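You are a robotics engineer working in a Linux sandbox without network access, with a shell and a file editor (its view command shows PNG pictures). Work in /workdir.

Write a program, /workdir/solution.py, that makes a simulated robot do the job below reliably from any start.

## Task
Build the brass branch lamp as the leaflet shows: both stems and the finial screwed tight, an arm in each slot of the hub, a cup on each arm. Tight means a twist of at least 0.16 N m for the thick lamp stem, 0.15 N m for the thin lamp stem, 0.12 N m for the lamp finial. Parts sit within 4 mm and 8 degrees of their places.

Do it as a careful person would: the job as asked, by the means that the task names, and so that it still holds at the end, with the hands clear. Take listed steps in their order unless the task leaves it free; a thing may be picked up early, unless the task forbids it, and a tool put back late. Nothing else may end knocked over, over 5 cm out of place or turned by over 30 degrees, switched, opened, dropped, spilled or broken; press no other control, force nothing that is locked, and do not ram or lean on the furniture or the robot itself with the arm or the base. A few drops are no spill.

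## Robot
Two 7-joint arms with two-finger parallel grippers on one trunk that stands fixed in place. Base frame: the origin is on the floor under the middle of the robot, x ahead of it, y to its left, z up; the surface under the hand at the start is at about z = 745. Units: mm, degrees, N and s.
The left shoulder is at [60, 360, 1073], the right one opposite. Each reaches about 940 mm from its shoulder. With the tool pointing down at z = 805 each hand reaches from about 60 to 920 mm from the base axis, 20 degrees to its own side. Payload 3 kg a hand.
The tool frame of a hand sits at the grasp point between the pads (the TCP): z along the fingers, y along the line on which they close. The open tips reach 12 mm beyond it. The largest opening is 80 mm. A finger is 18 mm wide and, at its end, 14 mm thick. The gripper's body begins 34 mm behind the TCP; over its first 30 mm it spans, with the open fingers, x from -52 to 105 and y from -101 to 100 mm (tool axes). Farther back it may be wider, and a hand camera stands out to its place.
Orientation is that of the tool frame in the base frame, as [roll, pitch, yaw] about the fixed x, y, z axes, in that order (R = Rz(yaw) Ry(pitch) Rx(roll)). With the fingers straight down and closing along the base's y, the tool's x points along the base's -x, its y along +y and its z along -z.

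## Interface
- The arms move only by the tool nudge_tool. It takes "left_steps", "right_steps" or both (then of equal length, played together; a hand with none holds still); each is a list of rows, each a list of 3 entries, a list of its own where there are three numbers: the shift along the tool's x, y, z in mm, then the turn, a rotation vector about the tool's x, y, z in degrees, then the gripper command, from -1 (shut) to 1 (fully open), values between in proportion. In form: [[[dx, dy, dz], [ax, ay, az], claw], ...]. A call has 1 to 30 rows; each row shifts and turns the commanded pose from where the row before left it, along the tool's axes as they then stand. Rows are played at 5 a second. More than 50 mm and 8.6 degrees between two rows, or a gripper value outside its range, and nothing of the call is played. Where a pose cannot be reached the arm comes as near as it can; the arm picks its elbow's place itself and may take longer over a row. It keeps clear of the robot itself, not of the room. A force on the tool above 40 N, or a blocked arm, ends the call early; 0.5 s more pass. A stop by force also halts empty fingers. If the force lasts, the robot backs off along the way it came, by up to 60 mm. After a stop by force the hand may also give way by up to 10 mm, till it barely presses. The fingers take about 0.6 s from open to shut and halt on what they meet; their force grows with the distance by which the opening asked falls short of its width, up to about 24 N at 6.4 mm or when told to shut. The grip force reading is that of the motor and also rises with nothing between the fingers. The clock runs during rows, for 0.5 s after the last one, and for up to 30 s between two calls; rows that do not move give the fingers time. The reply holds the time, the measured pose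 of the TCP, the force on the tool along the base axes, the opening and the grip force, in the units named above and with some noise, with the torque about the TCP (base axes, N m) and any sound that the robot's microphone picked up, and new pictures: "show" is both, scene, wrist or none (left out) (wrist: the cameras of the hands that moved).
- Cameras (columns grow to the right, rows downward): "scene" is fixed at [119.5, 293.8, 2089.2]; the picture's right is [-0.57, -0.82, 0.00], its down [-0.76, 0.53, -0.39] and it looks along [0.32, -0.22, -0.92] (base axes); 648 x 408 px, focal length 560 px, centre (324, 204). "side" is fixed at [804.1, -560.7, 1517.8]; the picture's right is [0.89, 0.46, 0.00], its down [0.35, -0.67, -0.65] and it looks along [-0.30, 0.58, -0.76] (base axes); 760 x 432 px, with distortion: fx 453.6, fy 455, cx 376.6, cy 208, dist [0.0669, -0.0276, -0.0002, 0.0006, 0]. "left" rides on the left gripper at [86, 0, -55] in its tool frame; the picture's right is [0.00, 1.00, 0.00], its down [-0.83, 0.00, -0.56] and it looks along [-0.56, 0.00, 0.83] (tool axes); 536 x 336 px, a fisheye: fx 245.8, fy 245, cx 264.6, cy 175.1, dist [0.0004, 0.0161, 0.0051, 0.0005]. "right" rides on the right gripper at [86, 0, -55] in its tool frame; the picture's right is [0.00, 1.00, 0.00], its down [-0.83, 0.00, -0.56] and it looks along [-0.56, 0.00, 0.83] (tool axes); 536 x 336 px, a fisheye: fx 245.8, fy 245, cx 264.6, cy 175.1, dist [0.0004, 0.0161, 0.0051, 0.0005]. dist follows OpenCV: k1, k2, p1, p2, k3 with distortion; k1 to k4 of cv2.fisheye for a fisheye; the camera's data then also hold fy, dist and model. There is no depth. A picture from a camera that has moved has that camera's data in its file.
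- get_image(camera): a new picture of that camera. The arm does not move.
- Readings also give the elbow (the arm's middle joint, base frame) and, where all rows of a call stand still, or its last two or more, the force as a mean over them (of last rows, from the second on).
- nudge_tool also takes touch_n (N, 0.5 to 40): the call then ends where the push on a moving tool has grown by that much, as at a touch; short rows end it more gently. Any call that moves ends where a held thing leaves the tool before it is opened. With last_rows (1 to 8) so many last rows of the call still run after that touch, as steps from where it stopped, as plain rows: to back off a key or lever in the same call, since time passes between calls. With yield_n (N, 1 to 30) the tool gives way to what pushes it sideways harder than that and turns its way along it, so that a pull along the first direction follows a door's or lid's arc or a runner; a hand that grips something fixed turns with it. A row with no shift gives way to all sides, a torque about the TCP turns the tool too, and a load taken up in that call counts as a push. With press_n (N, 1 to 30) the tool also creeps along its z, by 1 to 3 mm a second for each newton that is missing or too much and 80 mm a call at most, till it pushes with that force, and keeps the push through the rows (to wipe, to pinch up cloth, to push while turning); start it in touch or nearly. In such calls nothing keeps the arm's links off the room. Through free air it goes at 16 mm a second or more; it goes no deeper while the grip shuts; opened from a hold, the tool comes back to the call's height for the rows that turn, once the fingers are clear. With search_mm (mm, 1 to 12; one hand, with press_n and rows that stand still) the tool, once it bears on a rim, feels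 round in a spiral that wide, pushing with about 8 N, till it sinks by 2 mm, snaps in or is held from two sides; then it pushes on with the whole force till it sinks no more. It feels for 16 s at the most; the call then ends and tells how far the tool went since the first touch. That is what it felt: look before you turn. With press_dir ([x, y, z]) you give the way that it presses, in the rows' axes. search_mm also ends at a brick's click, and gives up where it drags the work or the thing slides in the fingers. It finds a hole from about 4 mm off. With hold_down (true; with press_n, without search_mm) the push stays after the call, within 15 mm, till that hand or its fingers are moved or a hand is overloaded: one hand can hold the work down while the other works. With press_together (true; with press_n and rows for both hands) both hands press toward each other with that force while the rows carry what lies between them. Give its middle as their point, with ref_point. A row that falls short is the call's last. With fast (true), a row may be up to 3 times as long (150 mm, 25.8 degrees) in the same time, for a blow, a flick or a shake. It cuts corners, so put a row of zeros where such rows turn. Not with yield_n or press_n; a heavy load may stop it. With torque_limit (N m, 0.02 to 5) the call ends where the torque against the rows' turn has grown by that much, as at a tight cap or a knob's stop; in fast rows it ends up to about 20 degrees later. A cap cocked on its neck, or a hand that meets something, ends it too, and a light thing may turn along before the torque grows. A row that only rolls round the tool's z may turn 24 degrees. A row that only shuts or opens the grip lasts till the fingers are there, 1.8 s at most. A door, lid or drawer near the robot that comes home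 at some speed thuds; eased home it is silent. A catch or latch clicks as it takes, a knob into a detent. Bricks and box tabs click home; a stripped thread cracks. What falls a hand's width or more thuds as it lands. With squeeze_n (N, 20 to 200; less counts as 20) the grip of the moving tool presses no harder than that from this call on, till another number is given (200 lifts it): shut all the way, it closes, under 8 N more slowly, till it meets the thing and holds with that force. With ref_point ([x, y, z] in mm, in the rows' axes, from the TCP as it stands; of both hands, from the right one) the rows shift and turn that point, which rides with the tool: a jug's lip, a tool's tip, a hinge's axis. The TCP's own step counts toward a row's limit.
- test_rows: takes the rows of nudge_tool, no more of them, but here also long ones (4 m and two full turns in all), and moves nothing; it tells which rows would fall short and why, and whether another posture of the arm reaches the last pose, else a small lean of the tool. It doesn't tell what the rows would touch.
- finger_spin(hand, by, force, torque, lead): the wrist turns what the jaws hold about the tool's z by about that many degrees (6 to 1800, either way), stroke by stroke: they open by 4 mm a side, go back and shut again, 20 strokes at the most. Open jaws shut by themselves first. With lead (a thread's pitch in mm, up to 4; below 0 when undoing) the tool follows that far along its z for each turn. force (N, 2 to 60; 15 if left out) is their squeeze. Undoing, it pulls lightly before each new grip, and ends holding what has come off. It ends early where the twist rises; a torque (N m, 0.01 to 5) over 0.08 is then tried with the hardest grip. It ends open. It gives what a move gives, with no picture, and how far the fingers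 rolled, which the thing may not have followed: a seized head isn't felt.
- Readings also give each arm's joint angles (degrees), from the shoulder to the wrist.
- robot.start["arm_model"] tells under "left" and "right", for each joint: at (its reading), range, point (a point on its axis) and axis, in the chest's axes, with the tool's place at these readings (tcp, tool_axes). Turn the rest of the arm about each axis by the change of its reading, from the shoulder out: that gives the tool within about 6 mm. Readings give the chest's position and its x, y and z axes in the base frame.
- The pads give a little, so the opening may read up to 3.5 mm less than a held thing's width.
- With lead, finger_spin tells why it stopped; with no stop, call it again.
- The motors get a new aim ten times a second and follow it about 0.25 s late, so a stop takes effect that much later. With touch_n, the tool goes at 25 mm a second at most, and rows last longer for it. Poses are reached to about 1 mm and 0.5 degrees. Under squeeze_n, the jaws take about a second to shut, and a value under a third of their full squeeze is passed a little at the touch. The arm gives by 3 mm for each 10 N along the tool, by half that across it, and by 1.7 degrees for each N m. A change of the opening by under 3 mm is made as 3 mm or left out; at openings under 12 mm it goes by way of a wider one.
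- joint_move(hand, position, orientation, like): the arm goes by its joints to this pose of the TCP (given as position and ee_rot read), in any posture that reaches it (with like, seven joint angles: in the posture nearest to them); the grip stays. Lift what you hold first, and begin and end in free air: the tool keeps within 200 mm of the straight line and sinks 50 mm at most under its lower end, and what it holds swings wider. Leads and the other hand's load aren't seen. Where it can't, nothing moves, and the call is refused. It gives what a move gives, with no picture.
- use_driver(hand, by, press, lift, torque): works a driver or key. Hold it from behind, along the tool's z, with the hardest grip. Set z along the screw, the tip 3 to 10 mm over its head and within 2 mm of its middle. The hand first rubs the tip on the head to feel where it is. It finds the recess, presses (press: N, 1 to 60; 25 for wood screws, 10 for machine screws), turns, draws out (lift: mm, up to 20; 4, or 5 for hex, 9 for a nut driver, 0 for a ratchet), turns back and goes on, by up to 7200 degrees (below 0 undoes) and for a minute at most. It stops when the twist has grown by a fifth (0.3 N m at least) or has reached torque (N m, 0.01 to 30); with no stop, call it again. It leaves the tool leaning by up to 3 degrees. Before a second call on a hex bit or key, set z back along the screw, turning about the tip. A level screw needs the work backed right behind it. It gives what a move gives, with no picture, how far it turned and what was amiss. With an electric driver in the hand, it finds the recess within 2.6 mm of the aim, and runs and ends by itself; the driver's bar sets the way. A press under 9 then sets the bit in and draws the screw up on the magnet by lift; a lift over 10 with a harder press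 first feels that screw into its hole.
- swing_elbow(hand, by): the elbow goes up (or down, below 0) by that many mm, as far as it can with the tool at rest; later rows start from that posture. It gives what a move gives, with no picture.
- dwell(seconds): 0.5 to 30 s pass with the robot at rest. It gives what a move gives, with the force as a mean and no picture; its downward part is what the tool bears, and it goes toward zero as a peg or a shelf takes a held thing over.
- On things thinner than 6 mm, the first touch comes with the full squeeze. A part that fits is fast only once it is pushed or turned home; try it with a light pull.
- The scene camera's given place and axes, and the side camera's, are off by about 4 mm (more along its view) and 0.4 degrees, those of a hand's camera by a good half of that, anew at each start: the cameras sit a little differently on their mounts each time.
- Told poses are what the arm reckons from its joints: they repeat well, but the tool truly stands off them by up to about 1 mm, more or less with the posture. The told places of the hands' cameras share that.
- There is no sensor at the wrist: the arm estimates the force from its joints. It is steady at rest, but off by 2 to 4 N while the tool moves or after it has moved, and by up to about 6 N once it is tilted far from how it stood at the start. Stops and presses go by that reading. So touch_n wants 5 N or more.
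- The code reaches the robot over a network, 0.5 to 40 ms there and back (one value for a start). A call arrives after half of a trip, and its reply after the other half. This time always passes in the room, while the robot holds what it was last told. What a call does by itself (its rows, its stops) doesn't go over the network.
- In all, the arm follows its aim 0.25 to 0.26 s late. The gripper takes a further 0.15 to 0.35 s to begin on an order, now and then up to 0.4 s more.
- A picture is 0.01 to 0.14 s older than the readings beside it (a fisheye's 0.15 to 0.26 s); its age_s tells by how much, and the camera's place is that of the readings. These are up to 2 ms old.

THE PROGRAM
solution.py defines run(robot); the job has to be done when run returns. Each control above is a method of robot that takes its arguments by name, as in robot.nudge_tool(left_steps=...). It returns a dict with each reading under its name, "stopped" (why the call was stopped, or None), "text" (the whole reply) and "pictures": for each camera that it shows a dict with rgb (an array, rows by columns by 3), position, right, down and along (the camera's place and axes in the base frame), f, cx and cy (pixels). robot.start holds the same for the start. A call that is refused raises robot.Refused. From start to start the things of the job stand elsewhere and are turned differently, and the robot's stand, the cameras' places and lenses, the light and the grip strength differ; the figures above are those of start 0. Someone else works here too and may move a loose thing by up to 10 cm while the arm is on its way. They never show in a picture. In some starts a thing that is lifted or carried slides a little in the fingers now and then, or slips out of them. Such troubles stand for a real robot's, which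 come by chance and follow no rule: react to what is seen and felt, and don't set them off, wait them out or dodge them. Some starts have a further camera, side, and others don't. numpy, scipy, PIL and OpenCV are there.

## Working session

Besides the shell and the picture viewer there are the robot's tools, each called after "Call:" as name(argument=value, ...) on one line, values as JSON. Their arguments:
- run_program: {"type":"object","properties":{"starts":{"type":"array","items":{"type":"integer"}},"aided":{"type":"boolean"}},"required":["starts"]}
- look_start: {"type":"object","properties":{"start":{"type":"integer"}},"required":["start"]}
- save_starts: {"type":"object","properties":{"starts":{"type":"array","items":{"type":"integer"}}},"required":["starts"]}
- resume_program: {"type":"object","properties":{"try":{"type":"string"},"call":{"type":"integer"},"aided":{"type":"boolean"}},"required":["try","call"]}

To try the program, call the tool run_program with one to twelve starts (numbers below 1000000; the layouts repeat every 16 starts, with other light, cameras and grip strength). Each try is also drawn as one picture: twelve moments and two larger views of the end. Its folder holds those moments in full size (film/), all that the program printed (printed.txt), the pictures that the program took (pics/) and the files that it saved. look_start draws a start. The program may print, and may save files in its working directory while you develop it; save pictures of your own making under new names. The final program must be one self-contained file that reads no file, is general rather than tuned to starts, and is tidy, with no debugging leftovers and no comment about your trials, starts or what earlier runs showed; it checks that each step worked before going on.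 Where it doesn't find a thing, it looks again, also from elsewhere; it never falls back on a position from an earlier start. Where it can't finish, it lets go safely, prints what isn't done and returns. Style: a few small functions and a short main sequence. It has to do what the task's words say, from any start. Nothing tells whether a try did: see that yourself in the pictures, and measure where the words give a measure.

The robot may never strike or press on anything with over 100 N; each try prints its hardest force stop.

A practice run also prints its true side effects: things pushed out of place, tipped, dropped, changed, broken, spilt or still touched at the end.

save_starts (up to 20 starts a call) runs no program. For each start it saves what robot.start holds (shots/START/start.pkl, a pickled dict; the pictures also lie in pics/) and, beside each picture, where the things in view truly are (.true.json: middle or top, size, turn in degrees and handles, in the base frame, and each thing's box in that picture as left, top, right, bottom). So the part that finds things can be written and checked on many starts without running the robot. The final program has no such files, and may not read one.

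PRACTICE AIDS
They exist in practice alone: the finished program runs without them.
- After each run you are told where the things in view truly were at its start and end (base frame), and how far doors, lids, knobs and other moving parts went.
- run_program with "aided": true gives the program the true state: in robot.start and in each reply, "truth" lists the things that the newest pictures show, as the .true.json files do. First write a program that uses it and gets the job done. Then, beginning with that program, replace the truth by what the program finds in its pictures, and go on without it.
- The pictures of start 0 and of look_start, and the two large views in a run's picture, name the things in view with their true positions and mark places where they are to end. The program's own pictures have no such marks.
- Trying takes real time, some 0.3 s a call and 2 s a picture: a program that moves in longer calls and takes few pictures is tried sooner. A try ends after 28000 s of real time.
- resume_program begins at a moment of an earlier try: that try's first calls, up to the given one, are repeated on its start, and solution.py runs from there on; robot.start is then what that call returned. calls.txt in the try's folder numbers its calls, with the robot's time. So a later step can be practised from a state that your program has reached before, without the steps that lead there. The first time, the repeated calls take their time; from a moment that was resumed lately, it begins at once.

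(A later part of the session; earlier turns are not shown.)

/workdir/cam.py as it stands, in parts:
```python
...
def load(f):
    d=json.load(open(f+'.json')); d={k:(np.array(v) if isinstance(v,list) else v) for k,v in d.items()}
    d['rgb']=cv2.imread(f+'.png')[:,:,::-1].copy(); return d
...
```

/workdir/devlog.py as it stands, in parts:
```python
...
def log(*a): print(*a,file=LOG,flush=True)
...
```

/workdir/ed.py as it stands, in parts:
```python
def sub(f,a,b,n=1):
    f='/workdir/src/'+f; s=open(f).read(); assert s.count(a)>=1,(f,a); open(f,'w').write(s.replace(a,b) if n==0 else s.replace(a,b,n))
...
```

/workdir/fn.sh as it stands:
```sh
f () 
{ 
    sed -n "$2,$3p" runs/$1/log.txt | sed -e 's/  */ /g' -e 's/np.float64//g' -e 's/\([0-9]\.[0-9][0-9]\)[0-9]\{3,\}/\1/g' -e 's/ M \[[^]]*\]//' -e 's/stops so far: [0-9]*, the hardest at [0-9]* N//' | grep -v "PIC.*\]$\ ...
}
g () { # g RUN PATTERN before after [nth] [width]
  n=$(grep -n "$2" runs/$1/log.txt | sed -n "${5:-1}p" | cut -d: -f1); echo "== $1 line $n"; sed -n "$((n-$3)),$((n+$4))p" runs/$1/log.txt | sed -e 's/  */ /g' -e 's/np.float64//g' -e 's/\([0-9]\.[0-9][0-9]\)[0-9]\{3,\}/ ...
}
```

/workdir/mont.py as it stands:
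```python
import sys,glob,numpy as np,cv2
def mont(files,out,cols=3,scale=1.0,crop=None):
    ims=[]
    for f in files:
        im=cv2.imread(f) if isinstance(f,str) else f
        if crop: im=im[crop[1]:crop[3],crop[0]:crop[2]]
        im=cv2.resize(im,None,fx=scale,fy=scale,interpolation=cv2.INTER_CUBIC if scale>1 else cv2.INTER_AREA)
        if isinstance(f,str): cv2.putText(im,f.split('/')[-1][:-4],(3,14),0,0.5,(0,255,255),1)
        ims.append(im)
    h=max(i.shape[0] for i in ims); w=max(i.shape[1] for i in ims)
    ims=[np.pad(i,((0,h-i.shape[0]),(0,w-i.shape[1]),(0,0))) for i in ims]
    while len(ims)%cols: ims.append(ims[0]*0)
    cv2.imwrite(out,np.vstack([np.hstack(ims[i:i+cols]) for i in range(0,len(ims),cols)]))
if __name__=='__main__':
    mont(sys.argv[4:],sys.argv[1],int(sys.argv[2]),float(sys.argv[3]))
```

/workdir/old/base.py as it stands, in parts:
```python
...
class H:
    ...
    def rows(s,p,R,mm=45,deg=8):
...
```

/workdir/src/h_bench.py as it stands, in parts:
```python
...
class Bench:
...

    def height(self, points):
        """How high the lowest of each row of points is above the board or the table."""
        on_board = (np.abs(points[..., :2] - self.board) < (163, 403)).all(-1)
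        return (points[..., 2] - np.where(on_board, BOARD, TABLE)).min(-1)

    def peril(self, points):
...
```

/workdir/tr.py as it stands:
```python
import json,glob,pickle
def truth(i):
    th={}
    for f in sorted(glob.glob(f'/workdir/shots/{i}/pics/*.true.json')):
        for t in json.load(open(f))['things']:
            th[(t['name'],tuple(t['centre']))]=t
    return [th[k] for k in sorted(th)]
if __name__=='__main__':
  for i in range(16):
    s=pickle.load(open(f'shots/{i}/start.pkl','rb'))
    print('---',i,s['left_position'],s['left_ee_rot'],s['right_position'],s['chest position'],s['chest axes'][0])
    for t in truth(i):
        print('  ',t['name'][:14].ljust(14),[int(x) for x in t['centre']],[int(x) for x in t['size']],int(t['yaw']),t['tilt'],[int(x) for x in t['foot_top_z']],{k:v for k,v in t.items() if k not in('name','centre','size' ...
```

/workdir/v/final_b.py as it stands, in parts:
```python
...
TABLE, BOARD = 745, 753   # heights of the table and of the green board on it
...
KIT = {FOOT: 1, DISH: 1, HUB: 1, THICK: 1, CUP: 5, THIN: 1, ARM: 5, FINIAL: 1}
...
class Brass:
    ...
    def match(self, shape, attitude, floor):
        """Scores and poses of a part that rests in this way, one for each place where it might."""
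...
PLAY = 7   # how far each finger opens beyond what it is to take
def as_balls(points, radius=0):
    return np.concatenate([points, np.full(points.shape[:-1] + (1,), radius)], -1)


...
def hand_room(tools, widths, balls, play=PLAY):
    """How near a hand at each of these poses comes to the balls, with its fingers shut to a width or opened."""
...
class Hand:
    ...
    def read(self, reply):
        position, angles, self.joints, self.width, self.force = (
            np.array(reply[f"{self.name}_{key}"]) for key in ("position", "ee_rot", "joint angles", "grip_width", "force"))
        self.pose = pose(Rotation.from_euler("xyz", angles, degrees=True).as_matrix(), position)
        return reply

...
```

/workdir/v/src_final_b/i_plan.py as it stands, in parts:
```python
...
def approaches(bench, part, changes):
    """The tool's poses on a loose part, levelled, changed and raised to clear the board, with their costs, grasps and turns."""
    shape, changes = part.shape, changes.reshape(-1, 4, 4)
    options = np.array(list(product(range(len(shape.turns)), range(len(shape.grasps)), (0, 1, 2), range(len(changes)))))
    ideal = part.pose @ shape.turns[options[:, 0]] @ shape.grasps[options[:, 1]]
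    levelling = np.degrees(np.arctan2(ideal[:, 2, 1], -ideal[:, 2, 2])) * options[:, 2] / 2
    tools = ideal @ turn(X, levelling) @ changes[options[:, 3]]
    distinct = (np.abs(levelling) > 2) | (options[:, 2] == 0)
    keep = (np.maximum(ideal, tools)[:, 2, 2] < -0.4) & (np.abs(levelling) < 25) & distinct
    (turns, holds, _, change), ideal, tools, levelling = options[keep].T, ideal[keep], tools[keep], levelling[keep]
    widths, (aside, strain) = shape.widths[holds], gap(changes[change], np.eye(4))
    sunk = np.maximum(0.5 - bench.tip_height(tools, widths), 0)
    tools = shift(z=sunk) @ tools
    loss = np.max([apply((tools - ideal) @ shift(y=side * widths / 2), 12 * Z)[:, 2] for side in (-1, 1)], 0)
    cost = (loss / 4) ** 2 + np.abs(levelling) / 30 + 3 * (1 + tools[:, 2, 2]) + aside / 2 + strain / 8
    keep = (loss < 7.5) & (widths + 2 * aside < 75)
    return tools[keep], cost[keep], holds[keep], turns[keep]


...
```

View /workdir/v/end_040.png

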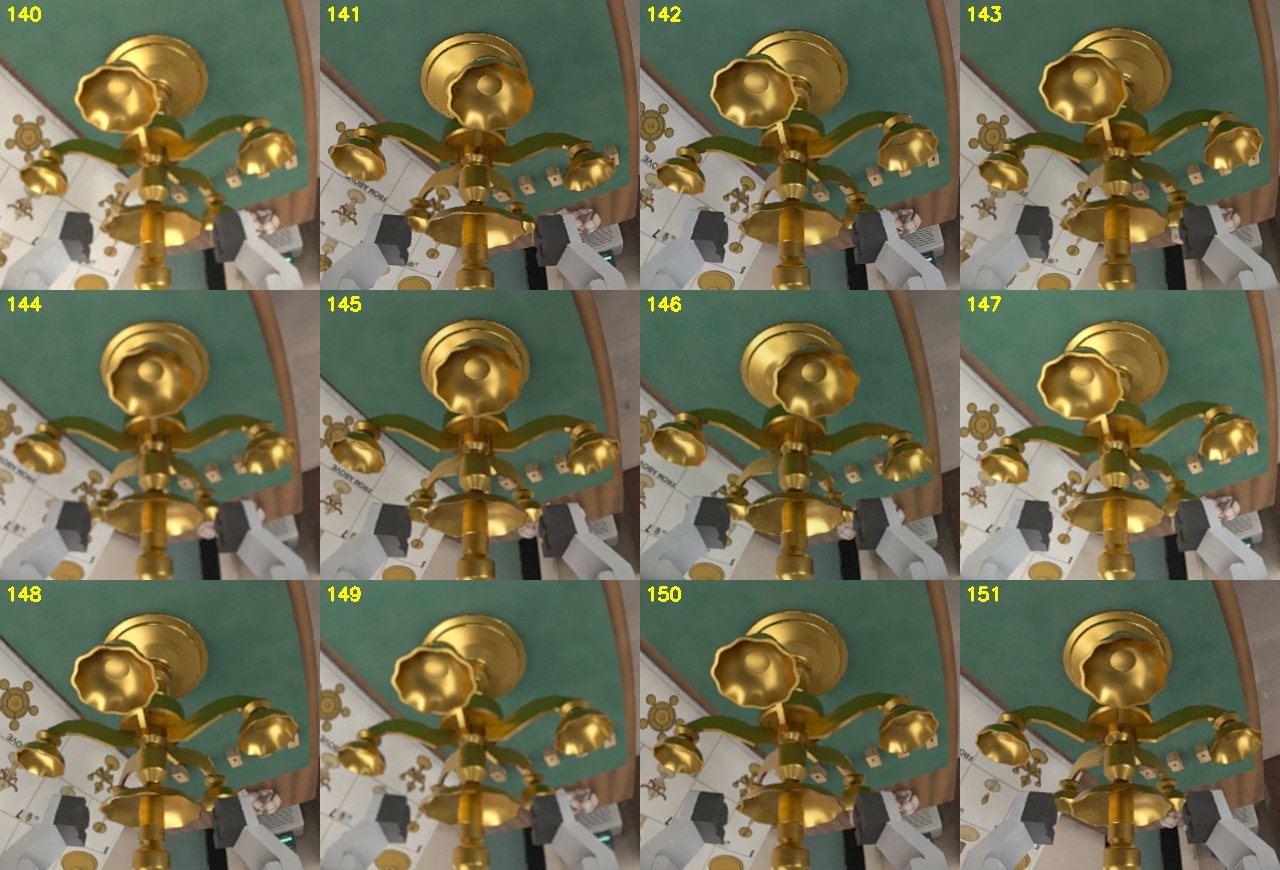

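```bash
cd /workdir; cat > /tmp/p.py <<'E'
import glob,os,json,sys,numpy as np
for d in sys.argv[1:]:
    fs=sorted(glob.glob(f'runs/{d}/pics/*.json'),key=lambda f:int(os.path.basename(f).split('_')[0]))
    fs=[f for f in fs if 'true' not in f and not os.path.basename(f).startswith('000')]
    P=[(os.path.basename(f)[:-5],np.round(json.load(open(f))['position']).astype(int)) for f in fs]
    print(d,len(P))
    for i,(n,p) in enumerate(P):
        if i>14 and p[2]<900 and 'left' in n or i>14 and p[2]<890: print('  ',n,p, '| next',P[i+1][1] if i+1<len(P) else '')
E
python3 /tmp/p.py 040_start140 040_start151
```

```text
040_start140 242
   060_right [570 -44 835] | next [ 571  160 1003]
   069_right [ 656 -118  844] | next [ 655 -118  844]
   072_right [ 655 -118  844] | next [ 655 -118  844]
   075_right [ 655 -118  844] | next [506 -47 883]
   089_left [506 -47 883] | next [507 -48 858]
   094_left [507 -48 858] | next [675 190 996]
   122_left [649  32 881] | next [648  32 854]
   128_left [648  32 854] | next [ 598 -122  837]
   134_left [ 598 -122  837] | next [ 570 -255 1070]
   142_left [628 -70 837] | next [ 569 -258 1009]
   170_left [485 528 892] | next [485 530 869]
   175_left [485 530 869] | next [ 504  190 1092]
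   197_left [ 487 -166  884] | next [ 488 -168  858]
   202_left [ 488 -168  858] | next [517 -70 807]
   209_left [517 -70 807] | next [ 656  -70 1037]
   216_left [457 -70 807] | next [656 -74 974]
   254_left [617 190 852] | next [616 214 830]
   259_left [616 214 830] | next [776 188 960]
   278_left [724 227 899] | next [ 605 -115  916]
   284_left [426 208 881] | next [425 208 855]
   290_left [425 208 855] | next [ 608  254 1133]
   323_right [725  28 882] | next [561 229 888]
   329_left [561 229 888] | next [561 229 862]
   334_left [561 229 862] | next [571  26 945]
   363_left [571 -57 899] | next [589 330 938]
   382_left [538 291 884] | next [362  22 916]
   388_left [439 456 860] | next [ 446  240 1043]
   424_left [411 462 859] | next [461 309 985]
   488_right [406 216 879] | next [424 217 856]
   493_right [424 217 856] | next [ 574  122 1178]
   540_right [536 -31 884] | next [757 427 901]
   609_left [749 450 877] | next [ 696  -68 1017]
   616_right [ 608 -169  841] | next [ 710  -69 1075]
   623_right [ 610 -110  855] | next [ 608 -108  852]
   627_right [ 608 -108  852] | next [ 435  -70 1040]
   634_right [ 607 -166  839] | next [460 -70 985]
   658_left [ 331 -218  894] | next [ 333 -226  869]
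   663_left [ 333 -226  869] | next [ 593  314 1023]
   686_left [ 513 -148  894] | next [ 510 -148  868]
   691_left [ 510 -148  868] | next [ 767  184 1023]
   714_left [ 454 -164  893] | next [ 456 -178  868]
   719_left [ 456 -178  868] | next [ 414  191 1024]
   747_right [564 -98 867] | next [ 748   13 1022]
   772_right [ 581 -229  867] | next [ 591  -56 1022]
040_start151 225
   058_right [ 537 -235  859] | next [669  17 836]
   066_right [669  17 836] | next [ 670  156 1065]
   074_right [669 -42 836] | next [ 671  156 1005]
   083_right [ 757 -168  844] | next [ 757 -168  844]
   085_right [ 757 -168  844] | next [ 756 -168  844]
   091_right [ 756 -168  844] | next [ 766 -140  884]
   110_right [ 766 -140  884] | next [ 767 -141  858]
   116_right [ 767 -141  858] | next [750  58 995]
   153_right [ 671 -118  880] | next [ 670 -118  854]
   159_right [ 670 -118  854] | next [ 669 -124  838]
   165_right [ 669 -124  838] | next [ 671   16 1071]
   173_right [ 668 -184  838] | next [ 672   16 1010]
   199_left [558 517 893] | next [556 519 867]
   204_left [556 519 867] | next [ 746  122 1092]
   227_right [ 563 -193  883] | next [ 561 -194  857]
   232_right [ 561 -194  857] | next [ 696 -116  886]
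   238_right [ 696 -116  886] | next [ 745 -112 1116]
   246_right [ 726 -168  887] | next [ 745 -112 1056]
   323_left [504  90 887] | next [502  86 862]
   329_left [502  86 862] | next [609 -72 979]
   381_left [801 150 893] | next [ 731 -158  916]
   387_left [783 501 881] | next [784 501 855]
   392_left [784 501 855] | next [ 632 -135 1134]
   437_left [607 179 887] | next [605 181 862]
   442_left [605 181 862] | next [ 717   12 1024]
   470_left [671 -58 899] | next [687 278 941]
   492_left [630 247 889] | next [399  37 917]
   503_right [570 156 869] | next [ 640  129 1178]
   559_left [729 202 880] | next [561 258 985]
   594_left [736 282 881] | next [737 284 857]
   599_left [737 284 857] | next [ 703 -110 1006]
   644_left [483 116 890] | next [ 735 -101  910]
   650_left [ 504 -113  894] | next [ 506 -114  869]
   655_left [ 506 -114  869] | next [ 689  262 1023]
   682_right [ 765 -326  868] | next [558 -71 895]
   690_left [558 -71 895] | next [557 -70 868]
   695_left [557 -70 868] | next [ 832   97 1024]
   726_right [ 655 -208  868] | next [ 490  178 1023]
   748_right [ 695 -103  869] | next [ 778  -64 1024]
   775_right [ 480 -289  868] | next [ 610 -101 1022]
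```

```bash
cd /workdir; p=runs/040_start140/pics; q=runs/040_start151/pics; ls $p | grep png | sed -n '100,160p' | tr '\n' ' '; python3 mont.py v/a.png 3 0.8 $p/382_left.png $p/388_left.png $p/424_left.png $p/488_right.png $p/493_right.png $p/540_right.png $q/492_left.png $q/503_right.png $q/559_left.png
```

```text
375_right.png 376_left.png 379_right.png 382_left.png 383_right.png 388_left.png 397_left.png 400_left.png 402_left.png 404_left.png 407_right.png 411_right.png 413_right.png 415_right.png 418_left.png 421_right.png 424_left.png 433_left.png 435_left.png 437_left.png 439_left.png 444_right.png 446_right.png 449_right.png 451_right.png 454_left.png 457_right.png 460_left.png 463_left.png 465_left.png 467_left.png 470_right.png 473_right.png 475_right.png 477_right.png 481_left.png 484_right.png 488_right.png 493_right.png 502_right.png 503_left.png 509_right.png 510_left.png 515_left.png 516_right.png 522_left.png 523_right.png 528_right.png 531_left.png 533_left.png 536_left.png 539_left.png 540_right.png 544_left.png 552_left.png 555_left.png 557_left.png 559_left.png 562_right.png 564_right.png 566_right.png 
```

View /workdir/v/a.png

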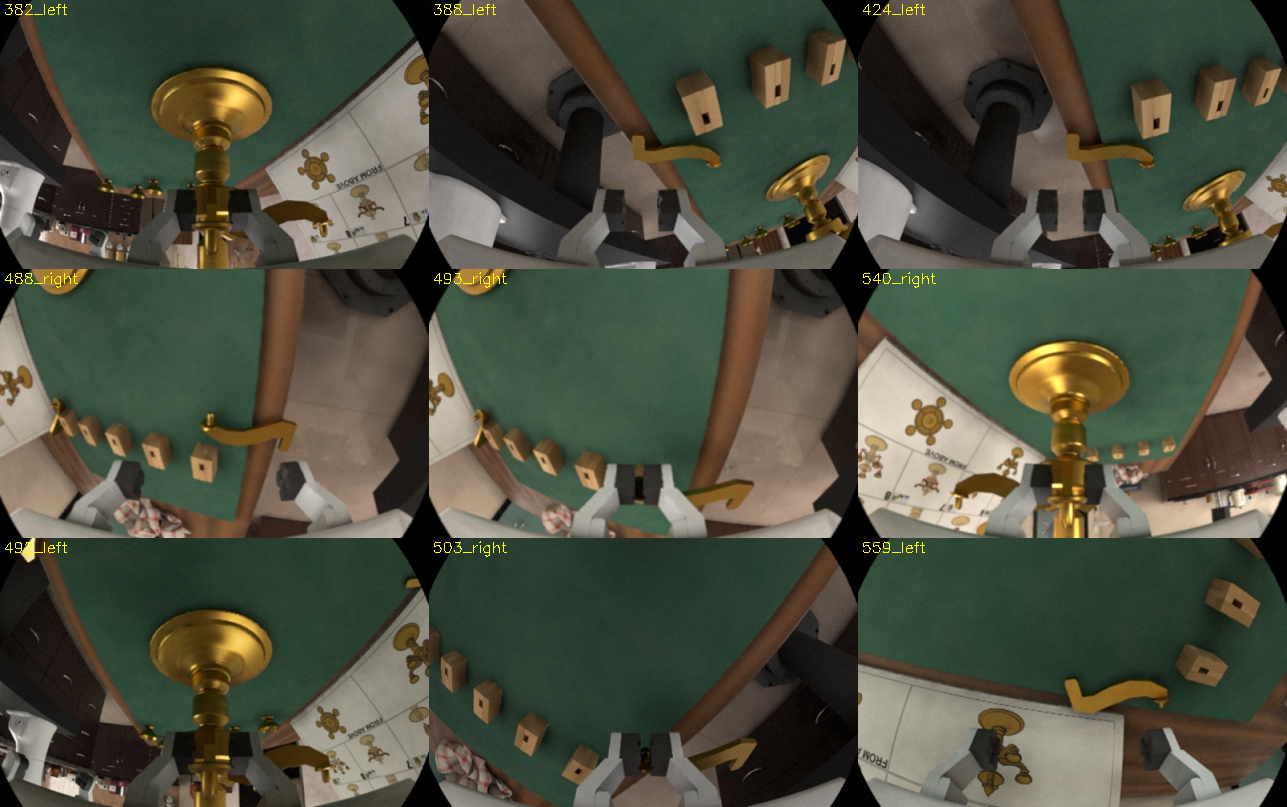

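```bash
cd /workdir; for r in runs/03[4-9]_start*; do n=${r##*start}; l=$((n%16)); if [ $l = 12 -o $l = 7 ] && [ -f $r/log.txt ]; then echo "== $r layout $l"; grep -A22 "^pick arm" $r/log.txt | grep "^pick arm\|  short\|  width\|TROUBLE" | sed 's/  */ /g' | tr '\n' ' ' | sed 's/pick arm/\npick arm/g' | cut -c1-170; echo; fi; done
```

```text
== runs/034_start44 layout 12

pick arm left hold 18 cost 26.8 [458.4 141.3 758.1] yaw -123.6 tilt 90.0  short 2.2 low True  width 8.9 nominal 9.5 
pick arm left hold 0 cost 22.3 [616.6 325.7 775.9] yaw -90.0 tilt 1.7  short 0.9 low False  width 4.0 nominal 4.2 
pick arm left hold 23 cost 33.3 [426. 319.5 757.9] yaw -25.7 tilt 90.1  short 1.8 low True  width 0.0 nominal 9.5 TROUBLE the arm was not gripped 
pick arm left hold 23 cost 35.9 [422.2 321.6 755.4] yaw -17.2 tilt 90.0  short 1.7 low True  width 5.0 nominal 6.0 
pick arm left hold 6 cost 33.2 [561.6 325.4 775.4] yaw -90.2 tilt 1.9  short 1.2 low False  width 4.0 nominal 4.2 
pick arm left hold 12 cost 47.2 [689.9 356.4 766.3] yaw -124.4 tilt 13.3  short 0.8 low False  width 3.6 nominal 4.2 

== runs/038_start119 layout 7

pick arm left hold 43 cost 32.4 [527.1 175.8 758.6] yaw -98.9 tilt 90.0  short 1.2 low True  width 17.3 nominal 16.5 
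pick arm left hold 18 cost 34.0 [797. 430.6 758.4] yaw -140.4 tilt 89.8  short 1.6 low True  width 9.2 nominal 9.5 
pick arm left hold 6 cost 33.8 [605.8 276.2 776.3] yaw -89.8 tilt 1.9  short 0.9 low False  width 3.7 nominal 4.2 
pick arm right hold 43 cost 35.9 [512.8 226.1 756.5] yaw 35.7 tilt 81.0  short 1.6 low True  width 16.7 nominal 16.5 
pick arm left hold 19 cost 33.9 [813.4 266.3 758.2] yaw 116.3 tilt 90.0  short 7.4 low True TROUBLE the arm was not gripped 
pick arm left hold 51 cost 41.3 [814.8 266.5 758.2] yaw 117.0 tilt 90.0  short 1.3 low True  width 4.8 nominal 6.0 

== runs/038_start124 layout 12

pick arm left hold 18 cost 27.1 [457.7 141.5 758.4] yaw -123.4 tilt 90.0  short 1.2 low True  width 8.9 nominal 9.5 
pick arm left hold 22 cost 28.0 [458.5 -20.2 758.6] yaw -179.9 tilt 89.9  short 1.6 low True  width 8.9 nominal 9.5 
pick arm left hold 0 cost 26.7 [615.2 325.6 775.9] yaw -90.0 tilt 1.9  short 0.5 low False  width 4.0 nominal 4.2 
pick arm left hold 23 cost 32.5 [423.6 318.8 758.5] yaw -24.2 tilt 90.1  short 0.7 low True  width 0.0 nominal 9.5 TROUBLE the arm was not gripped 
pick arm left hold 12 cost 49.8 [560.6 325.7 775.6] yaw -90.1 tilt 1.9  short 0.9 low False  width 3.6 nominal 4.2 
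pick arm left hold 51 cost 37.4 [424. 318.4 757.7] yaw -22.9 tilt 90.0  short 1.3 low True  width 4.9 nominal 6.0 
pick arm left hold 9 cost 34.2 [688.7 356.9 767. ] yaw -124.7 tilt 14.0  short 3.8 low False  width 3.6 nominal 4.2 
```

```bash
cd /workdir; . ./fn.sh; g 038_start124 "TROUBLE the arm was not gripped" 16 0 1 200; g 034_start44 "TROUBLE the arm was not gripped" 14 0 1 200; g 038_start119 "TROUBLE the arm was not gripped" 16 0 1 200; python3 - <<'E'
from tr import truth
for n in (12,7):
    for t in truth(n):
        if 'arm' in t['name'] or 'board' in t['name'] or 'leaflet' in t['name']: print(n,{k:v for k,v in t.items() if k not in('box',)})
E
```

```text
== 038_start124 line 746
 #342 r t888.3 [ 486.5 -421.5 1071. ] [-179.8, 0.3, -101.4] F [-0.6 1.2 0.6] w 80.0 0.0 q [ -8 -20 0 140 0 60 -87] 
 #343 l t890.8 [477.9 366.8 874.2] [175.4, 11.8, 64.7] F [-0.3 0.5 0.7] w 18.1 0.1 q [ 21 2 -24 151 26 32 -140] 
 #344 l t891.8 [398.1 366.7 824.3] [175.2, 11.9, 64.6] F [0.8 0.1 0.8] w 18.1 0.0 q [ 22 1 -21 163 40 21 -153] 
POSTURE [ 30.2 1.5 -30. 163.1 40. 21.2 -152.7]
 #345 l PIC 99
 see support 0.69 moved ((3.46), (3.98))
 arm [425. 321.9 758.6] yaw -28.2 tilt 90.1
 #346 l t893.7 [401.6 363.6 791.1] [175.7, 11.8, 61.1] F [-1. 2.1 -0.5] w 23.9 0.3 q [ 28 11 -24 159 55 21 -168] 
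 #347 l t896.0 [400.7 357.8 765.6] [175.7, 11.7, 61.2] F [0. 3.3 2.7] w 23.9 0.1 q [ 25 17 -19 156 66 20 -176] 
 short 0.7 low True
 #348 l t897.1 [400.9 357.8 766. ] [175.6, 11.7, 61.2] F [0.6 1.6 3.8] w 0.0 27.0 q [ 25 17 -19 156 66 20 -176] 
 width 0.0 nominal 9.5
 #349 l t898.2 [400.9 357.7 765.9] [175.6, 11.7, 61.2] F [-1. 1.1 4.8] w 14.1 0.0 q [ 25 17 -19 156 66 20 -176] 
 #350 l t899.6 [403.3 371.6 824.2] [175.7, 11.7, 61.2] F [1.8 0.4 1.4] w 14.1 0.1 q [ 28 2 -29 162 38 22 -155] 
TROUBLE the arm was not gripped
== 034_start44 line 625
 #284 r t797.7 [ 487.7 -419.5 1070. ] [179.9, 0.3, -90.5] F [-0.9 1.4 1.1] w 79.9 0.2 q [ -6 -20 -2 140 0 60 -97] 
 #285 l t799.0 [581.3 304.9 950.4] [179.4, 10.7, 36.1] F [-1.8 1.4 2.4] w 18.2 0.1 q [ 4 9 0 125 9 54 -146] 
 #286 l t800.9 [401.5 368.8 825. ] [175.2, 11.9, 63.3] F [-0.4 -1.1 3.2] w 18.2 0.1 q [ 26 2 -26 162 39 22 -154] 
 #287 l PIC 87
 see support 0.65 moved ((1.85), (1.45))
 arm [424.5 320.7 758. ] yaw -27.1 tilt 90.2 | middle-truth [0.1 1.5 0.9] true yaw -24.0 tilt 94
 #288 l t803.0 [401.4 361.4 791.3] [177.4, 11.6, 61.9] F [ 0.9 -1.3 2.1] w 24.1 0.1 q [ 30 11 -26 159 52 21 -163] 
 #289 l t805.7 [399.7 356.1 766.8] [177.4, 11.5, 61.9] F [-0.2 -1.1 3.1] w 24.1 0.1 q [ 28 17 -21 156 62 20 -171] stopped in row 9 (left hand): the force on the tool changed by as much 
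 short 1.8 low True
 #290 l t806.8 [399.7 356.1 766.9] [177.4, 11.5, 61.9] F [-0.3 -1.6 2.4] w 0.0 25.8 q [ 28 17 -21 156 62 20 -171] 
 width 0.0 nominal 9.5
 #291 l t807.9 [399.8 356.1 767. ] [177.9, 11.4, 62.0] F [-0.3 -2.1 2. ] w 13.9 0.1 q [ 28 17 -21 156 61 20 -170] 
 #292 l t809.0 [403.9 368. 825.3] [178.0, 11.4, 62.0] F [-0.4 -1.9 3.8] w 13.9 0.1 q [ 32 2 -32 162 32 24 -149] 
TROUBLE the arm was not gripped
== 038_start119 line 983
 strained 58
pick arm left hold 19 cost 33.9 [813.4 266.3 758.2] yaw 116.3 tilt 90.0
 #469 r t1085.1 [ 486.6 -420.5 1070.8] [-180.0, 0.2, -142.7] F [0. 1.5 0.7] w 17.7 0.0 q [ -7 -20 -1 140 0 60 -45] 
 #470 l t1086.8 [ 605.9 173.8 1059.5] [-180.0, 51.0, 134.9] F [-0.9 2.1 -1.1] w 79.9 0.1 q [ 17 -4 3 135 87 19 -103] 
 #471 l t1090.5 [811.4 222.8 825.6] [-179.8, 0.1, -167.7] F [-0.7 -0.2 0.3] w 79.9 0.1 q [10 57 0 67 0 56 22] 
 #472 l PIC 138
 see support 0.92 moved ((0.52), (1.28))
 arm [813.9 266.2 758.5] yaw 117.5 tilt 90.1
 strained 60
 #473 l t1092.9 [812.4 222.4 790.6] [180.0, -0.3, -166.5] F [ 0.2 -0.5 -0.1] w 23.5 0.0 q [10 61 0 64 0 55 24] 
 #474 l t1095.1 [812.8 222.4 771.7] [180.0, -0.3, -166.5] F [0.1 1.8 0.9] w 23.5 0.0 q [10 64 0 62 0 54 24] stopped in row 8 (left hand): the force on the tool changed by as much 
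 #475 l t1096.2 [813.5 222.4 771.4] [179.9, -0.1, -166.4] F [0.8 0.8 0.5] w 23.5 0.1 q [10 64 0 62 0 54 24] stopped in row 3 (left hand): the force on the tool changed by as much 
 short 7.4 low True
 #476 l t1097.3 [812.9 222.4 830.9] [180.0, -0.2, -166.4] F [ 0. -0.4 0. ] w 23.5 0.0 q [10 57 0 66 0 58 24] 
TROUBLE the arm was not gripped
12 {'name': 'lamp arm', 'centre': [424.0, 320.0, 757.0], 'size': [83.0, 16.0, 45.0], 'yaw': -25.0, 'tilt': 94, 'foot_top_z': [742.0, 772.0]}
12 {'name': 'lamp arm', 'centre': [459.0, 142.0, 758.0], 'size': [83.0, 16.0, 45.0], 'yaw': -123.0, 'tilt': 90, 'foot_top_z': [747.0, 770.0]}
12 {'name': 'lamp arm', 'centre': [561.0, 327.0, 776.0], 'size': [83.0, 16.0, 45.0], 'yaw': -90.0, 'tilt': 2, 'foot_top_z': [752.0, 799.0]}
12 {'name': 'lamp arm', 'centre': [616.0, 327.0, 776.0], 'size': [83.0, 16.0, 45.0], 'yaw': -90.0, 'tilt': 2, 'foot_top_z': [752.0, 799.0]}
12 {'name': 'lamp arm', 'centre': [690.0, 358.0, 767.0], 'size': [83.0, 16.0, 45.0], 'yaw': -125.0, 'tilt': 14, 'foot_top_z': [735.0, 799.0]}
12 {'name': 'lamp leaflet', 'centre': [841.0, 193.0, 878.0], 'size': [420.0, 193.0, 265.0], 'yaw': -89.0, 'tilt': 0, 'foot_top_z': [745.0, 1010.0]}
7 {'name': 'lamp arm', 'centre': [514.0, 225.0, 755.0], 'size': [83.0, 16.0, 45.0], 'yaw': 36.0, 'tilt': 85, 'foot_top_z': [740.0, 771.0]}
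7 {'name': 'lamp arm', 'centre': [528.0, 177.0, 758.0], 'size': [83.0, 16.0, 45.0], 'yaw': -99.0, 'tilt': 90, 'foot_top_z': [747.0, 770.0]}
7 {'name': 'lamp arm', 'centre': [606.0, 277.0, 776.0], 'size': [83.0, 16.0, 45.0], 'yaw': -90.0, 'tilt': 2, 'foot_top_z': [752.0, 799.0]}
7 {'name': 'lamp arm', 'centre': [798.0, 431.0, 758.0], 'size': [83.0, 16.0, 45.0], 'yaw': -140.0, 'tilt': 87, 'foot_top_z': [746.0, 770.0]}
7 {'name': 'lamp arm', 'centre': [814.0, 264.0, 758.0], 'size': [83.0, 16.0, 45.0], 'yaw': 117.0, 'tilt': 90, 'foot_top_z': [747.0, 770.0]}
```

```bash
cd /workdir; cat > t24.py <<'E'
"""for every logged pick: room between open fingers and the part itself, overhang, outcome"""
from dev import *
import re
def nums(s): return [float(x) for x in re.findall(r'-?\d+\.?\d*(?:e-?\d+)?',s)]
SH={s.name:s for s in KIT}; rows=[]
for d in sorted(sum((glob.glob('runs/%s_start*'%r) for r in sys.argv[1:]),[])):
    L=open(d+'/log.txt').read().split('\n'); board=None
    for i,l in enumerate(L):
        if l.startswith('board'): board=np.array(nums(l))
        if not l.startswith('pick '): continue
        name=re.match(r'pick (.*) (left|right) hold',l).group(1); hold=int(nums(l)[0]); short=None; strained=False; w=None; ok=True; sup=None
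        for j in range(i+1,min(i+40,len(L))):
            m=L[j]
            if 'see support' in m: sup=nums(m)[0]; pl=L[j+1]; strained='strained' in L[j+2]
            if m.startswith('  short'): short=nums(m)[0]; tl=L[j-1]
            if m.startswith('  width'): w=nums(m)
            if m.startswith('TROUBLE'): ok=m[8:]; break
            if m.startswith('  hold'): hs=nums(m)[0]; break
        if short is None: continue
        t=nums(tl.split('[',1)[1])[:6]
        off=np.abs(np.array(t[:2])-board)-(163,403)
        rows.append((d[5:],name,hold,strained,short,w and w[0],sup,off.max().round(),ok,hs if ok is True else 0))
print(len(rows),'picks')
for r in rows:
    if r[8] is not True or r[9]<.45: print('BAD',*r)
import collections
for k,v in sorted(collections.Counter((r[1],r[2],r[3],r[7]>0,r[8] is True) for r in rows if r[1]=='arm' or r[3]).items()): print(k,v)
E
python3 t24.py 034 035 036 037 038 039 2>&1 | tail -70
```

```text
Traceback (most recent call last):
  File "/workdir/t24.py", line 7, in <module>
    L=open(d+'/log.txt').read().split('\n'); board=None
      ~~~~^^^^^^^^^^^^^^
FileNotFoundError: [Errno 2] No such file or directory: 'runs/036_start100/log.txt'
```

```bash
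cd /workdir; ls runs/03*/log.txt | cut -d/ -f2 | cut -d_ -f1 | sort | uniq -c; python3 t24.py 033 034 035 038 039 2>&1 | tail -80; grep -h Setback runs/03[67]*/printed.txt runs/040*/printed.txt | sort | uniq -c
```

```text
      1 030
      1 031
      1 032
      4 033
      4 034
      4 035
     12 038
      8 039
564 picks
BAD 034_start44 arm 23 False 1.8 0.0 0.65 8.0 the arm was not gripped 0
BAD 034_start45 arm 22 False 1.2 9.0 0.91 -10.0 the arm has slipped out 0
BAD 038_start116 arm 22 False 1.2 8.9 0.76 -7.0 the arm has slipped out 0
BAD 038_start119 arm 19 True 7.4 None 0.92 -20.0 the arm was not gripped 0
BAD 038_start123 arm 22 False 2.3 8.8 0.94 21.0 the arm has slipped out 0
BAD 038_start123 arm 18 False 2.5 8.8 0.93 23.0 the arm has slipped out 0
BAD 038_start124 arm 23 False 0.7 0.0 0.69 6.0 the arm was not gripped 0
BAD 038_start126 thick stem 1 False 0.9 32.4 0.91 -121.0 the thick stem has slipped out 0
BAD 038_start126 dish 0 False 1.1 17.3 0.72 -83.0 the dish has slipped out 0
BAD 039_start128 arm 6 False 0.7 3.6 0.88 -98.0 the arm has slipped out 0
BAD 039_start129 arm 51 True 0.4 5.0 0.92 -67.0 True 0.05
BAD 039_start130 cup 0 False 8.1 None 0.73 -90.0 the cup was not gripped 0
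BAD 039_start130 arm 1 False 20.0 None 0.52 -126.0 the left arm was stopped on its way 0
BAD 039_start131 thin stem 1 False 1.4 24.2 0.86 -59.0 the thin stem has slipped out 0
BAD 039_start131 cup 0 False 0.7 42.1 0.64 -62.0 the cup has slipped out 0
BAD 039_start134 finial 1 False 0.7 16.8 0.87 -50.0 the finial has slipped out 0
BAD 039_start134 arm 4 True 30.2 None 0.54 -148.0 the arm was not gripped 0
BAD 039_start138 thin stem 1 False 1.7 24.1 0.91 -102.0 the thin stem has slipped out 0
BAD 039_start138 arm 3 False 29.1 None 0.57 -70.0 the arm was not gripped 0
BAD 039_start138 arm 3 True 24.4 None 0.57 -90.0 the arm was not gripped 0
BAD 039_start138 arm 21 False 1.0 0.0 0.73 -56.0 the arm was not gripped 0
BAD 039_start138 arm 21 False 1.9 0.0 0.78 -53.0 the arm was not gripped 0
BAD 039_start138 arm 1 False 14.5 None 0.75 -82.0 the arm was not gripped 0
('arm', 0, False, np.False_, True) 12
('arm', 1, False, np.False_, False) 2
('arm', 1, False, np.False_, True) 8
('arm', 3, False, np.False_, False) 1
('arm', 3, True, np.False_, False) 1
('arm', 4, False, np.False_, True) 1
('arm', 4, True, np.False_, False) 1
('arm', 6, False, np.False_, False) 1
('arm', 6, False, np.False_, True) 37
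('arm', 7, False, np.False_, True) 13
('arm', 9, False, np.False_, True) 4
('arm', 9, True, np.False_, True) 1
('arm', 12, False, np.False_, True) 10
('arm', 13, False, np.False_, True) 1
('arm', 18, False, np.False_, True) 4
('arm', 18, False, np.True_, False) 1
('arm', 18, False, np.True_, True) 2
('arm', 19, False, np.True_, True) 1
('arm', 19, True, np.False_, False) 1
('arm', 21, False, np.False_, False) 2
('arm', 21, False, np.False_, True) 2
('arm', 22, False, np.False_, False) 2
('arm', 22, False, np.False_, True) 29
('arm', 22, False, np.True_, False) 1
('arm', 22, False, np.True_, True) 10
('arm', 23, False, np.False_, True) 7
('arm', 23, False, np.True_, False) 2
('arm', 24, False, np.False_, True) 1
('arm', 41, False, np.False_, True) 1
('arm', 43, False, np.False_, True) 19
('arm', 43, False, np.True_, True) 1
('arm', 47, False, np.False_, True) 1
('arm', 50, False, np.False_, True) 8
('arm', 50, False, np.True_, True) 4
('arm', 51, False, np.False_, True) 3
('arm', 51, True, np.False_, True) 2
('cup', 0, True, np.False_, True) 9
('cup', 1, True, np.False_, True) 5
('cup', 4, True, np.False_, True) 1
      1 Setback: no cup can be taken
      4 Setback: no thick stem can be taken
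      3 Setback: the arm does not go in
      4 Setback: the arm has slipped out
      8 Setback: the arm was not gripped
      1 Setback: the cup has slipped out
      1 Setback: the cup is not where it was
      4 Setback: the cup was not gripped
      1 Setback: the dish has slipped out
      1 Setback: the finial has slipped out
      1 Setback: the hub has slipped out
      1 Setback: the hub is not where it was
      1 Setback: the left hand finds no clear route
      1 Setback: the thick stem has slipped out
      1 Setback: the thick stem is not where it was
      1 Setback: the thin stem was not gripped
```

```bash
cd /workdir; export OMP_NUM_THREADS=1 OPENBLAS_NUM_THREADS=1; cat v/m1.log v/m2.log | grep "^pick\|^=====\|^handover\|^put down" | cut -c1-75 > /tmp/before.txt; cat > /tmp/e4.py <<'E'
from ed import *
sub('h_bench.py','''    def height(self, points):
        """How high the lowest of each row of points is above the board or the table."""
        on_board = (np.abs(points[..., :2] - self.board) < (163, 403)).all(-1)
        return (points[..., 2] - np.where(on_board, BOARD, TABLE)).min(-1)
''','''    def over_board(self, points):
        return (np.abs(points[..., :2] - self.board) < (163, 403)).all(-1)

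    def height(self, points):
        """How high the lowest of each row of points is above the board or the table."""
        return (points[..., 2] - np.where(self.over_board(points), BOARD, TABLE)).min(-1)
''')
sub('i_plan.py','''    keep = (loss < 7.5) & (widths + 2 * aside < 75)
''','''    cost += 3 * sunk * ~bench.over_board(ideal[:, :3, 3])   # an end that overhangs the board may hang lower than it seems
    planned, left = (hand_room(poses, widths + 2 * PLAY, as_balls(part.cloud), 0) for poses in (ideal, tools))
    cost += 5 * np.maximum(np.minimum(planned, 1.5) - left, 0)   # the open fingers must not come down on the part itself
    keep = (loss < 7.5) & (widths + 2 * aside < 75)
''')
E
PYTHONPATH=. python3 /tmp/e4.py; timeout 570 bash allexpo.sh 2>&1 | tail -28;  cat v/m1.log v/m2.log | grep "^pick\|^=====\|^handover\|^put down" | cut -c1-75 > /tmp/after.txt
```

```text
 sim 1269 cpu 40 rss 172 {}
 sim 1364 cpu 47 rss 172 {}
 sim 1341 cpu 44 rss 176 {}
 sim 1359 cpu 46 rss 179 {}
 sim 1317 cpu 51 rss 182 {}
 sim 1263 cpu 44 rss 187 {}
 sim 1252 cpu 40 rss 191 {}
--- start 7 [671. 79.] Setback: the arm was not gripped
 sim 988 cpu 33 rss 191 {}
 sim 1314 cpu 52 rss 167 {}
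 sim 1316 cpu 45 rss 172 {}
 sim 1231 cpu 40 rss 175 {}
 sim 1310 cpu 44 rss 181 {}
 sim 1255 cpu 42 rss 185 {}
 sim 1282 cpu 50 rss 187 {}
 sim 1309 cpu 47 rss 191 {}
 sim 1329 cpu 48 rss 194 {(436, 'r', 'other'): -2.9}
v/o1.txt:7
v/o2.txt:8
hand_over  t/run   212 edge< 0:   0.0 30:   1.4 60:  10.9 90:  15.5 120:  41.0  mean h 205  risk 29.36
pick       t/run    41 edge< 0:   0.2 30:   6.9 60:  11.8 90:  15.7 120:  21.9  mean h 26  risk 3.01
present    t/run   138 edge< 0:   0.0 30:   0.2 60:   2.3 90:   5.3 120:  15.5  mean h 201  risk 15.19
put_down   t/run     3 edge< 0:   0.0 30:   0.0 60:   0.5 90:   0.8 120:   1.5  mean h 44  risk 0.10
seat       t/run   114 edge< 0:   0.0 30:   0.0 60:   2.2 90:   5.5 120:  15.6  mean h 162  risk 10.77
all        t/run   508 edge< 0:   0.2 30:   8.5 60:  27.7 90:  42.8 120:  95.6  mean h 179  risk 58.43
[67, 76, 62, 65, 55, 49, 56, 53, 59, 66, 44, 66, 48, 50, 60, 60]
```

```bash
cd /workdir; cmp solution.py v/final_b.py && echo "solution = final_b"; grep -A9 "start 7 " v/o1.txt | cut -c1-200; n=$(grep -n "=== start 7\|=== 7" v/m1.log | head -1 | cut -d: -f1); tail -n +$n v/m1.log | grep "^pick\|^handover\|^put down\|TROUBLE\|^fetch\|  short\|  width\|strained" | sed -n '/fetch arm/,$p' | sed 's/  */ /g' | cut -c1-130 | head -90
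```

```text
solution = final_b
--- start 7 [671.  79.] Setback: the arm was not gripped
  sim 988 cpu 33 rss 191 {}tail: invalid number of lines: ‘+’
```

```bash
cd /workdir; n=$(grep -n "=====.* 15" v/m2.log | head -1 | cut -d: -f1); tail -n +$n v/m2.log | grep -B26 -A6 "#436 " | sed 's/  */ /g; s/ F \[[^]]*\] M \[[^]]*\]//' | cut -c1-170; echo; diff <(grep "^pick\|^====" /tmp/before.txt | sed 's/cost [0-9.]* //; s/ yaw.*//' | cut -c1-50) <(grep "^pick\|^====" /tmp/after.txt| sed 's/cost [0-9.]* //; s/ yaw.*//' | cut -c1-50) | grep -c "^>"; for f in before after; do echo $f; grep -c ^handover /tmp/$f.txt; grep "^pick arm" /tmp/$f.txt | awk '{print $5}' | sort -n | uniq -c | tr '\n' ';'; echo; done
```

```text
19
before
169
      6 0;      2 1;     15 6;      5 7;      2 9;      4 12;      1 13;      4 18;      1 19;      1 20;      1 21;     16 22;      4 23;      1 31;     11 43;      5 50;      1 51;
after
178
      6 0;      2 1;     14 6;      5 7;      2 9;      5 12;      1 13;      2 17;      4 18;      2 19;      7 22;      2 23;      1 31;     16 43;      6 50;      5 51;tail: invalid number of lines: ‘+’
```

```bash
cd /workdir; cat expo.py; tail -5 v/o1.txt | cut -c1-400; grep -n "TROUBLE" v/m1.log; n=$(grep -n "TROUBLE" v/m1.log | head -1 | cut -d: -f1); sed -n "$((n-24)),$((n+3))p" v/m1.log | sed 's/  */ /g; s/ F \[[^]]*\] M \[[^]]*\]//' | cut -c1-170; echo ======; n=$(grep -n "#436 " v/m2.log | tail -1 | cut -d: -f1); sed -n "$((n-22)),$((n+8))p" v/m2.log | sed 's/  */ /g; s/ F \[[^]]*\] M \[[^]]*\]//' | cut -c1-170
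```

```text
"""where loads are while they are carried (mock)"""
import mock,sys,dev,traceback,resource,pickle
from mock import *
def stop(bench): raise SystemExit
dev.on_trouble=stop
_setq,_reply=Mock.setq,Mock.reply
def setq(s,k,q):
    _setq(s,k,q); s.buf+=[(p.shape.name,apply(p.T,p.shape.middle)) for p in s.parts if len(p.by)==1 and not p.fixed]
def reply(s,*a,**k):
    if not s.buf: s.buf=[(p.shape.name,apply(p.T,p.shape.middle)) for p in s.parts if len(p.by)==1 and not p.fixed]
    names=[f.name for f in traceback.extract_stack()]
    who=next((n for n in names if n in('pick','hand_over','put_down','present','seat') and (n!='seat' or 'present' not in names)),'other')
    for name,x in s.buf: s.rec.append((who,name,min(s.t-s.t0,20)/len(s.buf),x[0]-s.board[0]+163,x[1]-s.board[1],x[2]-BOARD))
    s.buf=[]; s.t0=s.t
    return _reply(s,*a,**k)
Mock.setq,Mock.reply=setq,reply
for n in map(int,sys.argv[1:]):
    t=time.time(); m=Mock(n); m.buf=[]; m.rec=[]; m.t0=0; patch(m); dev.CALLS[0]=0; print('--- start',n,m.board,end=' ')
    try: dev.run(m)
    except SystemExit: pass
    pickle.dump(m.rec,open(f'v/expo{n}.pkl','wb'))
    print('  sim %.0f cpu %.0f rss %d'%(m.t,time.time()-t,resource.getrusage(0).ru_maxrss>>10),{h[:3]:h[3] for h in sorted(m.hits,key=lambda h:-np.min(h[3]))},flush=True)
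  sim 1263 cpu 44 rss 187 {}
--- start 6 [621.  29.] The lamp is built.
  sim 1252 cpu 40 rss 191 {}
--- start 7 [671.  79.] Setback: the arm was not gripped
  sim 988 cpu 33 rss 191 {}
8589:TROUBLE the arm was not gripped
 lamp right support 0.90 50 moved [0. 0. 0.] to [645.33 79.01]
 seated? arm support 0.90 50 [-0.31 -0. 0.31] [ 0. -2. 0.]
 arm [623.7 25.5 870.9] yaw -112.0 tilt 2.0
 #433 r t971.5 [611.92 -3.69 929.39] [-179.99, 18.0, -112.0] w 18.20175500580997 0 q [ 32 23 0 114 21 30 -53] 
CHECKPOINT call 433 lamp 10 YAWS []
fetch arm [587.5 83.1 870.6] yaw 176.0 tilt 0.0 direct [array([5.68, 5.54, 4.51, 5.2 , inf]), array([4.15, 3.48, 3.04, 3.22, 4.72])]
 strained 56
pick arm left hold 51 cost 41.0 [813.5 265.7 758.3] yaw 116.6 tilt 90.0
 travel vias 0 of 50 checked 1 cost 116
 #434 r t974.1 [ 487.09 -420.3 1070.54] [180.0, -0.0, -134.79] w 18.20175500580997 0 q [ -8 -20 0 140 0 60 -53] 
 travel vias 1 of 46 checked 3 cost 213
 #435 l t975.3 [605.27 173. 999.75] [-180.0, 51.01, 135.0] w 80.0 0 q [ 20 3 0 133 103 19 -120] 
 #436 l t979.1 [817.22 310.59 828.14] [-173.13, 0.32, -167.37] w 80.0 0 q [ 3 54 0 72 8 52 10] 
 see support 0.90 moved (np.float64(0.0), np.float64(2.530412874980009e-15))
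 arm [813.5 265.7 758.3] yaw 116.6 tilt 90.0
 strained 56
 #438 l t980.5 [818.33 306.55 793.39] [-173.14, 0.32, -167.37] w 20.0 0 q [ 3 58 0 70 8 50 10] 
 #439 l t982.8 [819.16 303.5 767.08] [-173.14, 0.32, -167.37] w 20.0 0 q [ 3 61 0 68 8 49 10] 
 short 0.0 low True
 #440 l t984.1 [819.16 303.5 767.08] [-173.14, 0.32, -167.37] w 9.703154870191018 0 q [ 3 61 0 68 8 49 10] 
 #441 l t985.6 [819.16 303.5 767.08] [-173.14, 0.32, -167.37] w 9.703154870191018 0 q [ 3 61 0 68 8 49 10] 
 width 9.703154870191018 nominal 6.0
 #442 l t986.9 [819.16 303.5 767.08] [-173.14, 0.32, -167.37] w 23.703154870191018 0 q [ 3 61 0 68 8 49 10] 
 #443 l t988.0 [817.27 310.42 826.65] [-173.14, 0.32, -167.37] w 23.703154870191018 0 q [ 3 54 0 72 8 52 10] 
TROUBLE the arm was not gripped
======
 width 4.200093282049174 nominal 4.2
 #424 l t963.6 [651.1 214.15 949. ] [0.05, -78.0, 119.96] w 24.200520472404165 0 q [ -8 30 4 127 117 89 20] 
 #425 l t964.7 [621.75 264.97 936.52] [0.05, -78.0, 119.96] w 24.200520472404165 0 q [-12 29 1 131 112 95 19] 
 hold arm support 0.90 50 change [ 0. -0. 0.] [-0. -0. 0.]
 arm [621.3 190. 970. ] yaw -150.0 tilt 0.0
seat arm right [583.8 21.2 870.3] yaw -172.0 tilt 0.0
 travel vias 1 of 39 checked 11 cost 189
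 #428 l t967.2 [621.75 394.97 986.49] [0.08, -78.0, 119.94] w 24.200520472404165 0 q [-20 26 -7 126 101 101 28] 
 #429 l t970.3 [ 486.95 419.97 1070.76] [-180.0, 0.01, -153.35] w 24.200520472404165 0 q [ -8 -20 0 140 0 60 19] 
 travel vias 1 of 51 checked 23 cost 627
 #430 r t972.0 [ 691.75 54.51 1161. ] [-180.0, 23.99, -149.99] w 4.200093282049174 0 q [34 23 0 82 -2 51 4] 
 #431 r t974.1 [563.18 -42.25 936.76] [-180.0, 24.0, -172.0] w 4.200093282049174 0 q [ 1 15 30 129 -48 22 63] 
 lamp right support 0.90 50 moved [0. 0. 0.] to [641.28 29.32]
 hold arm support 0.90 50 change [0. 0. 0.] [ 0. 0. -0.]
 arm [574.1 -40.7 935.8] yaw -172.0 tilt 0.0
 #433 l t975.7 [ 486.95 419.97 1070.76] [-180.0, 0.01, -153.35] w 80.0 0 q [ -8 -20 0 140 0 60 19] 
 peek left rating 1.5 cost 10.2 eye [621.48 282.58 917.3 ] tilt 22
 travel vias 0 of 50 checked 1 cost 152
 #434 l t979.3 [621.48 182.23 898.53] [180.0, 22.01, 90.0] w 80.0 0 q [ 14 20 0 121 35 39 -103] 
 lamp left support 0.90 50 moved [0. 0. 0.] to [641.28 29.32]
 hold arm support 0.90 50 change [0. 0. 0.] [ 0. 0. -0.]
 arm [574.1 -40.7 935.8] yaw -172.0 tilt 0.0
 #436 r t983.1 [570.67 19.39 897.44] [180.0, 21.99, -172.0] w 4.200093282049174 0 q [ 9 26 28 118 -52 27 69] 
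 lamp left support 0.90 50 moved [0. 0. 0.] to [641.28 29.32]
 hold arm support 0.90 50 change [-0. -0. -0.] [-0. -0.01 0. ]
 arm [581.5 20.9 896.1] yaw -172.0 tilt 2.0
 #438 r t984.1 [573.29 19.76 894.34] [-180.0, 21.99, -172.0] w 4.200093282049174 0 q [ 9 27 28 118 -53 27 70] 
 #439 r t985.4 [573.29 19.76 886.34] [-180.0, 21.99, -172.0] w 4.200093282049174 0 q [ 10 28 27 117 -54 26 71] 
 short 0.0, then at 13.3
 lamp left support 0.90 50 moved [0. 0. 0.] to [641.28 29.32]
 hold arm support 0.90 50 change [0. 0. 0.] [ 0. 0. -0.]
```

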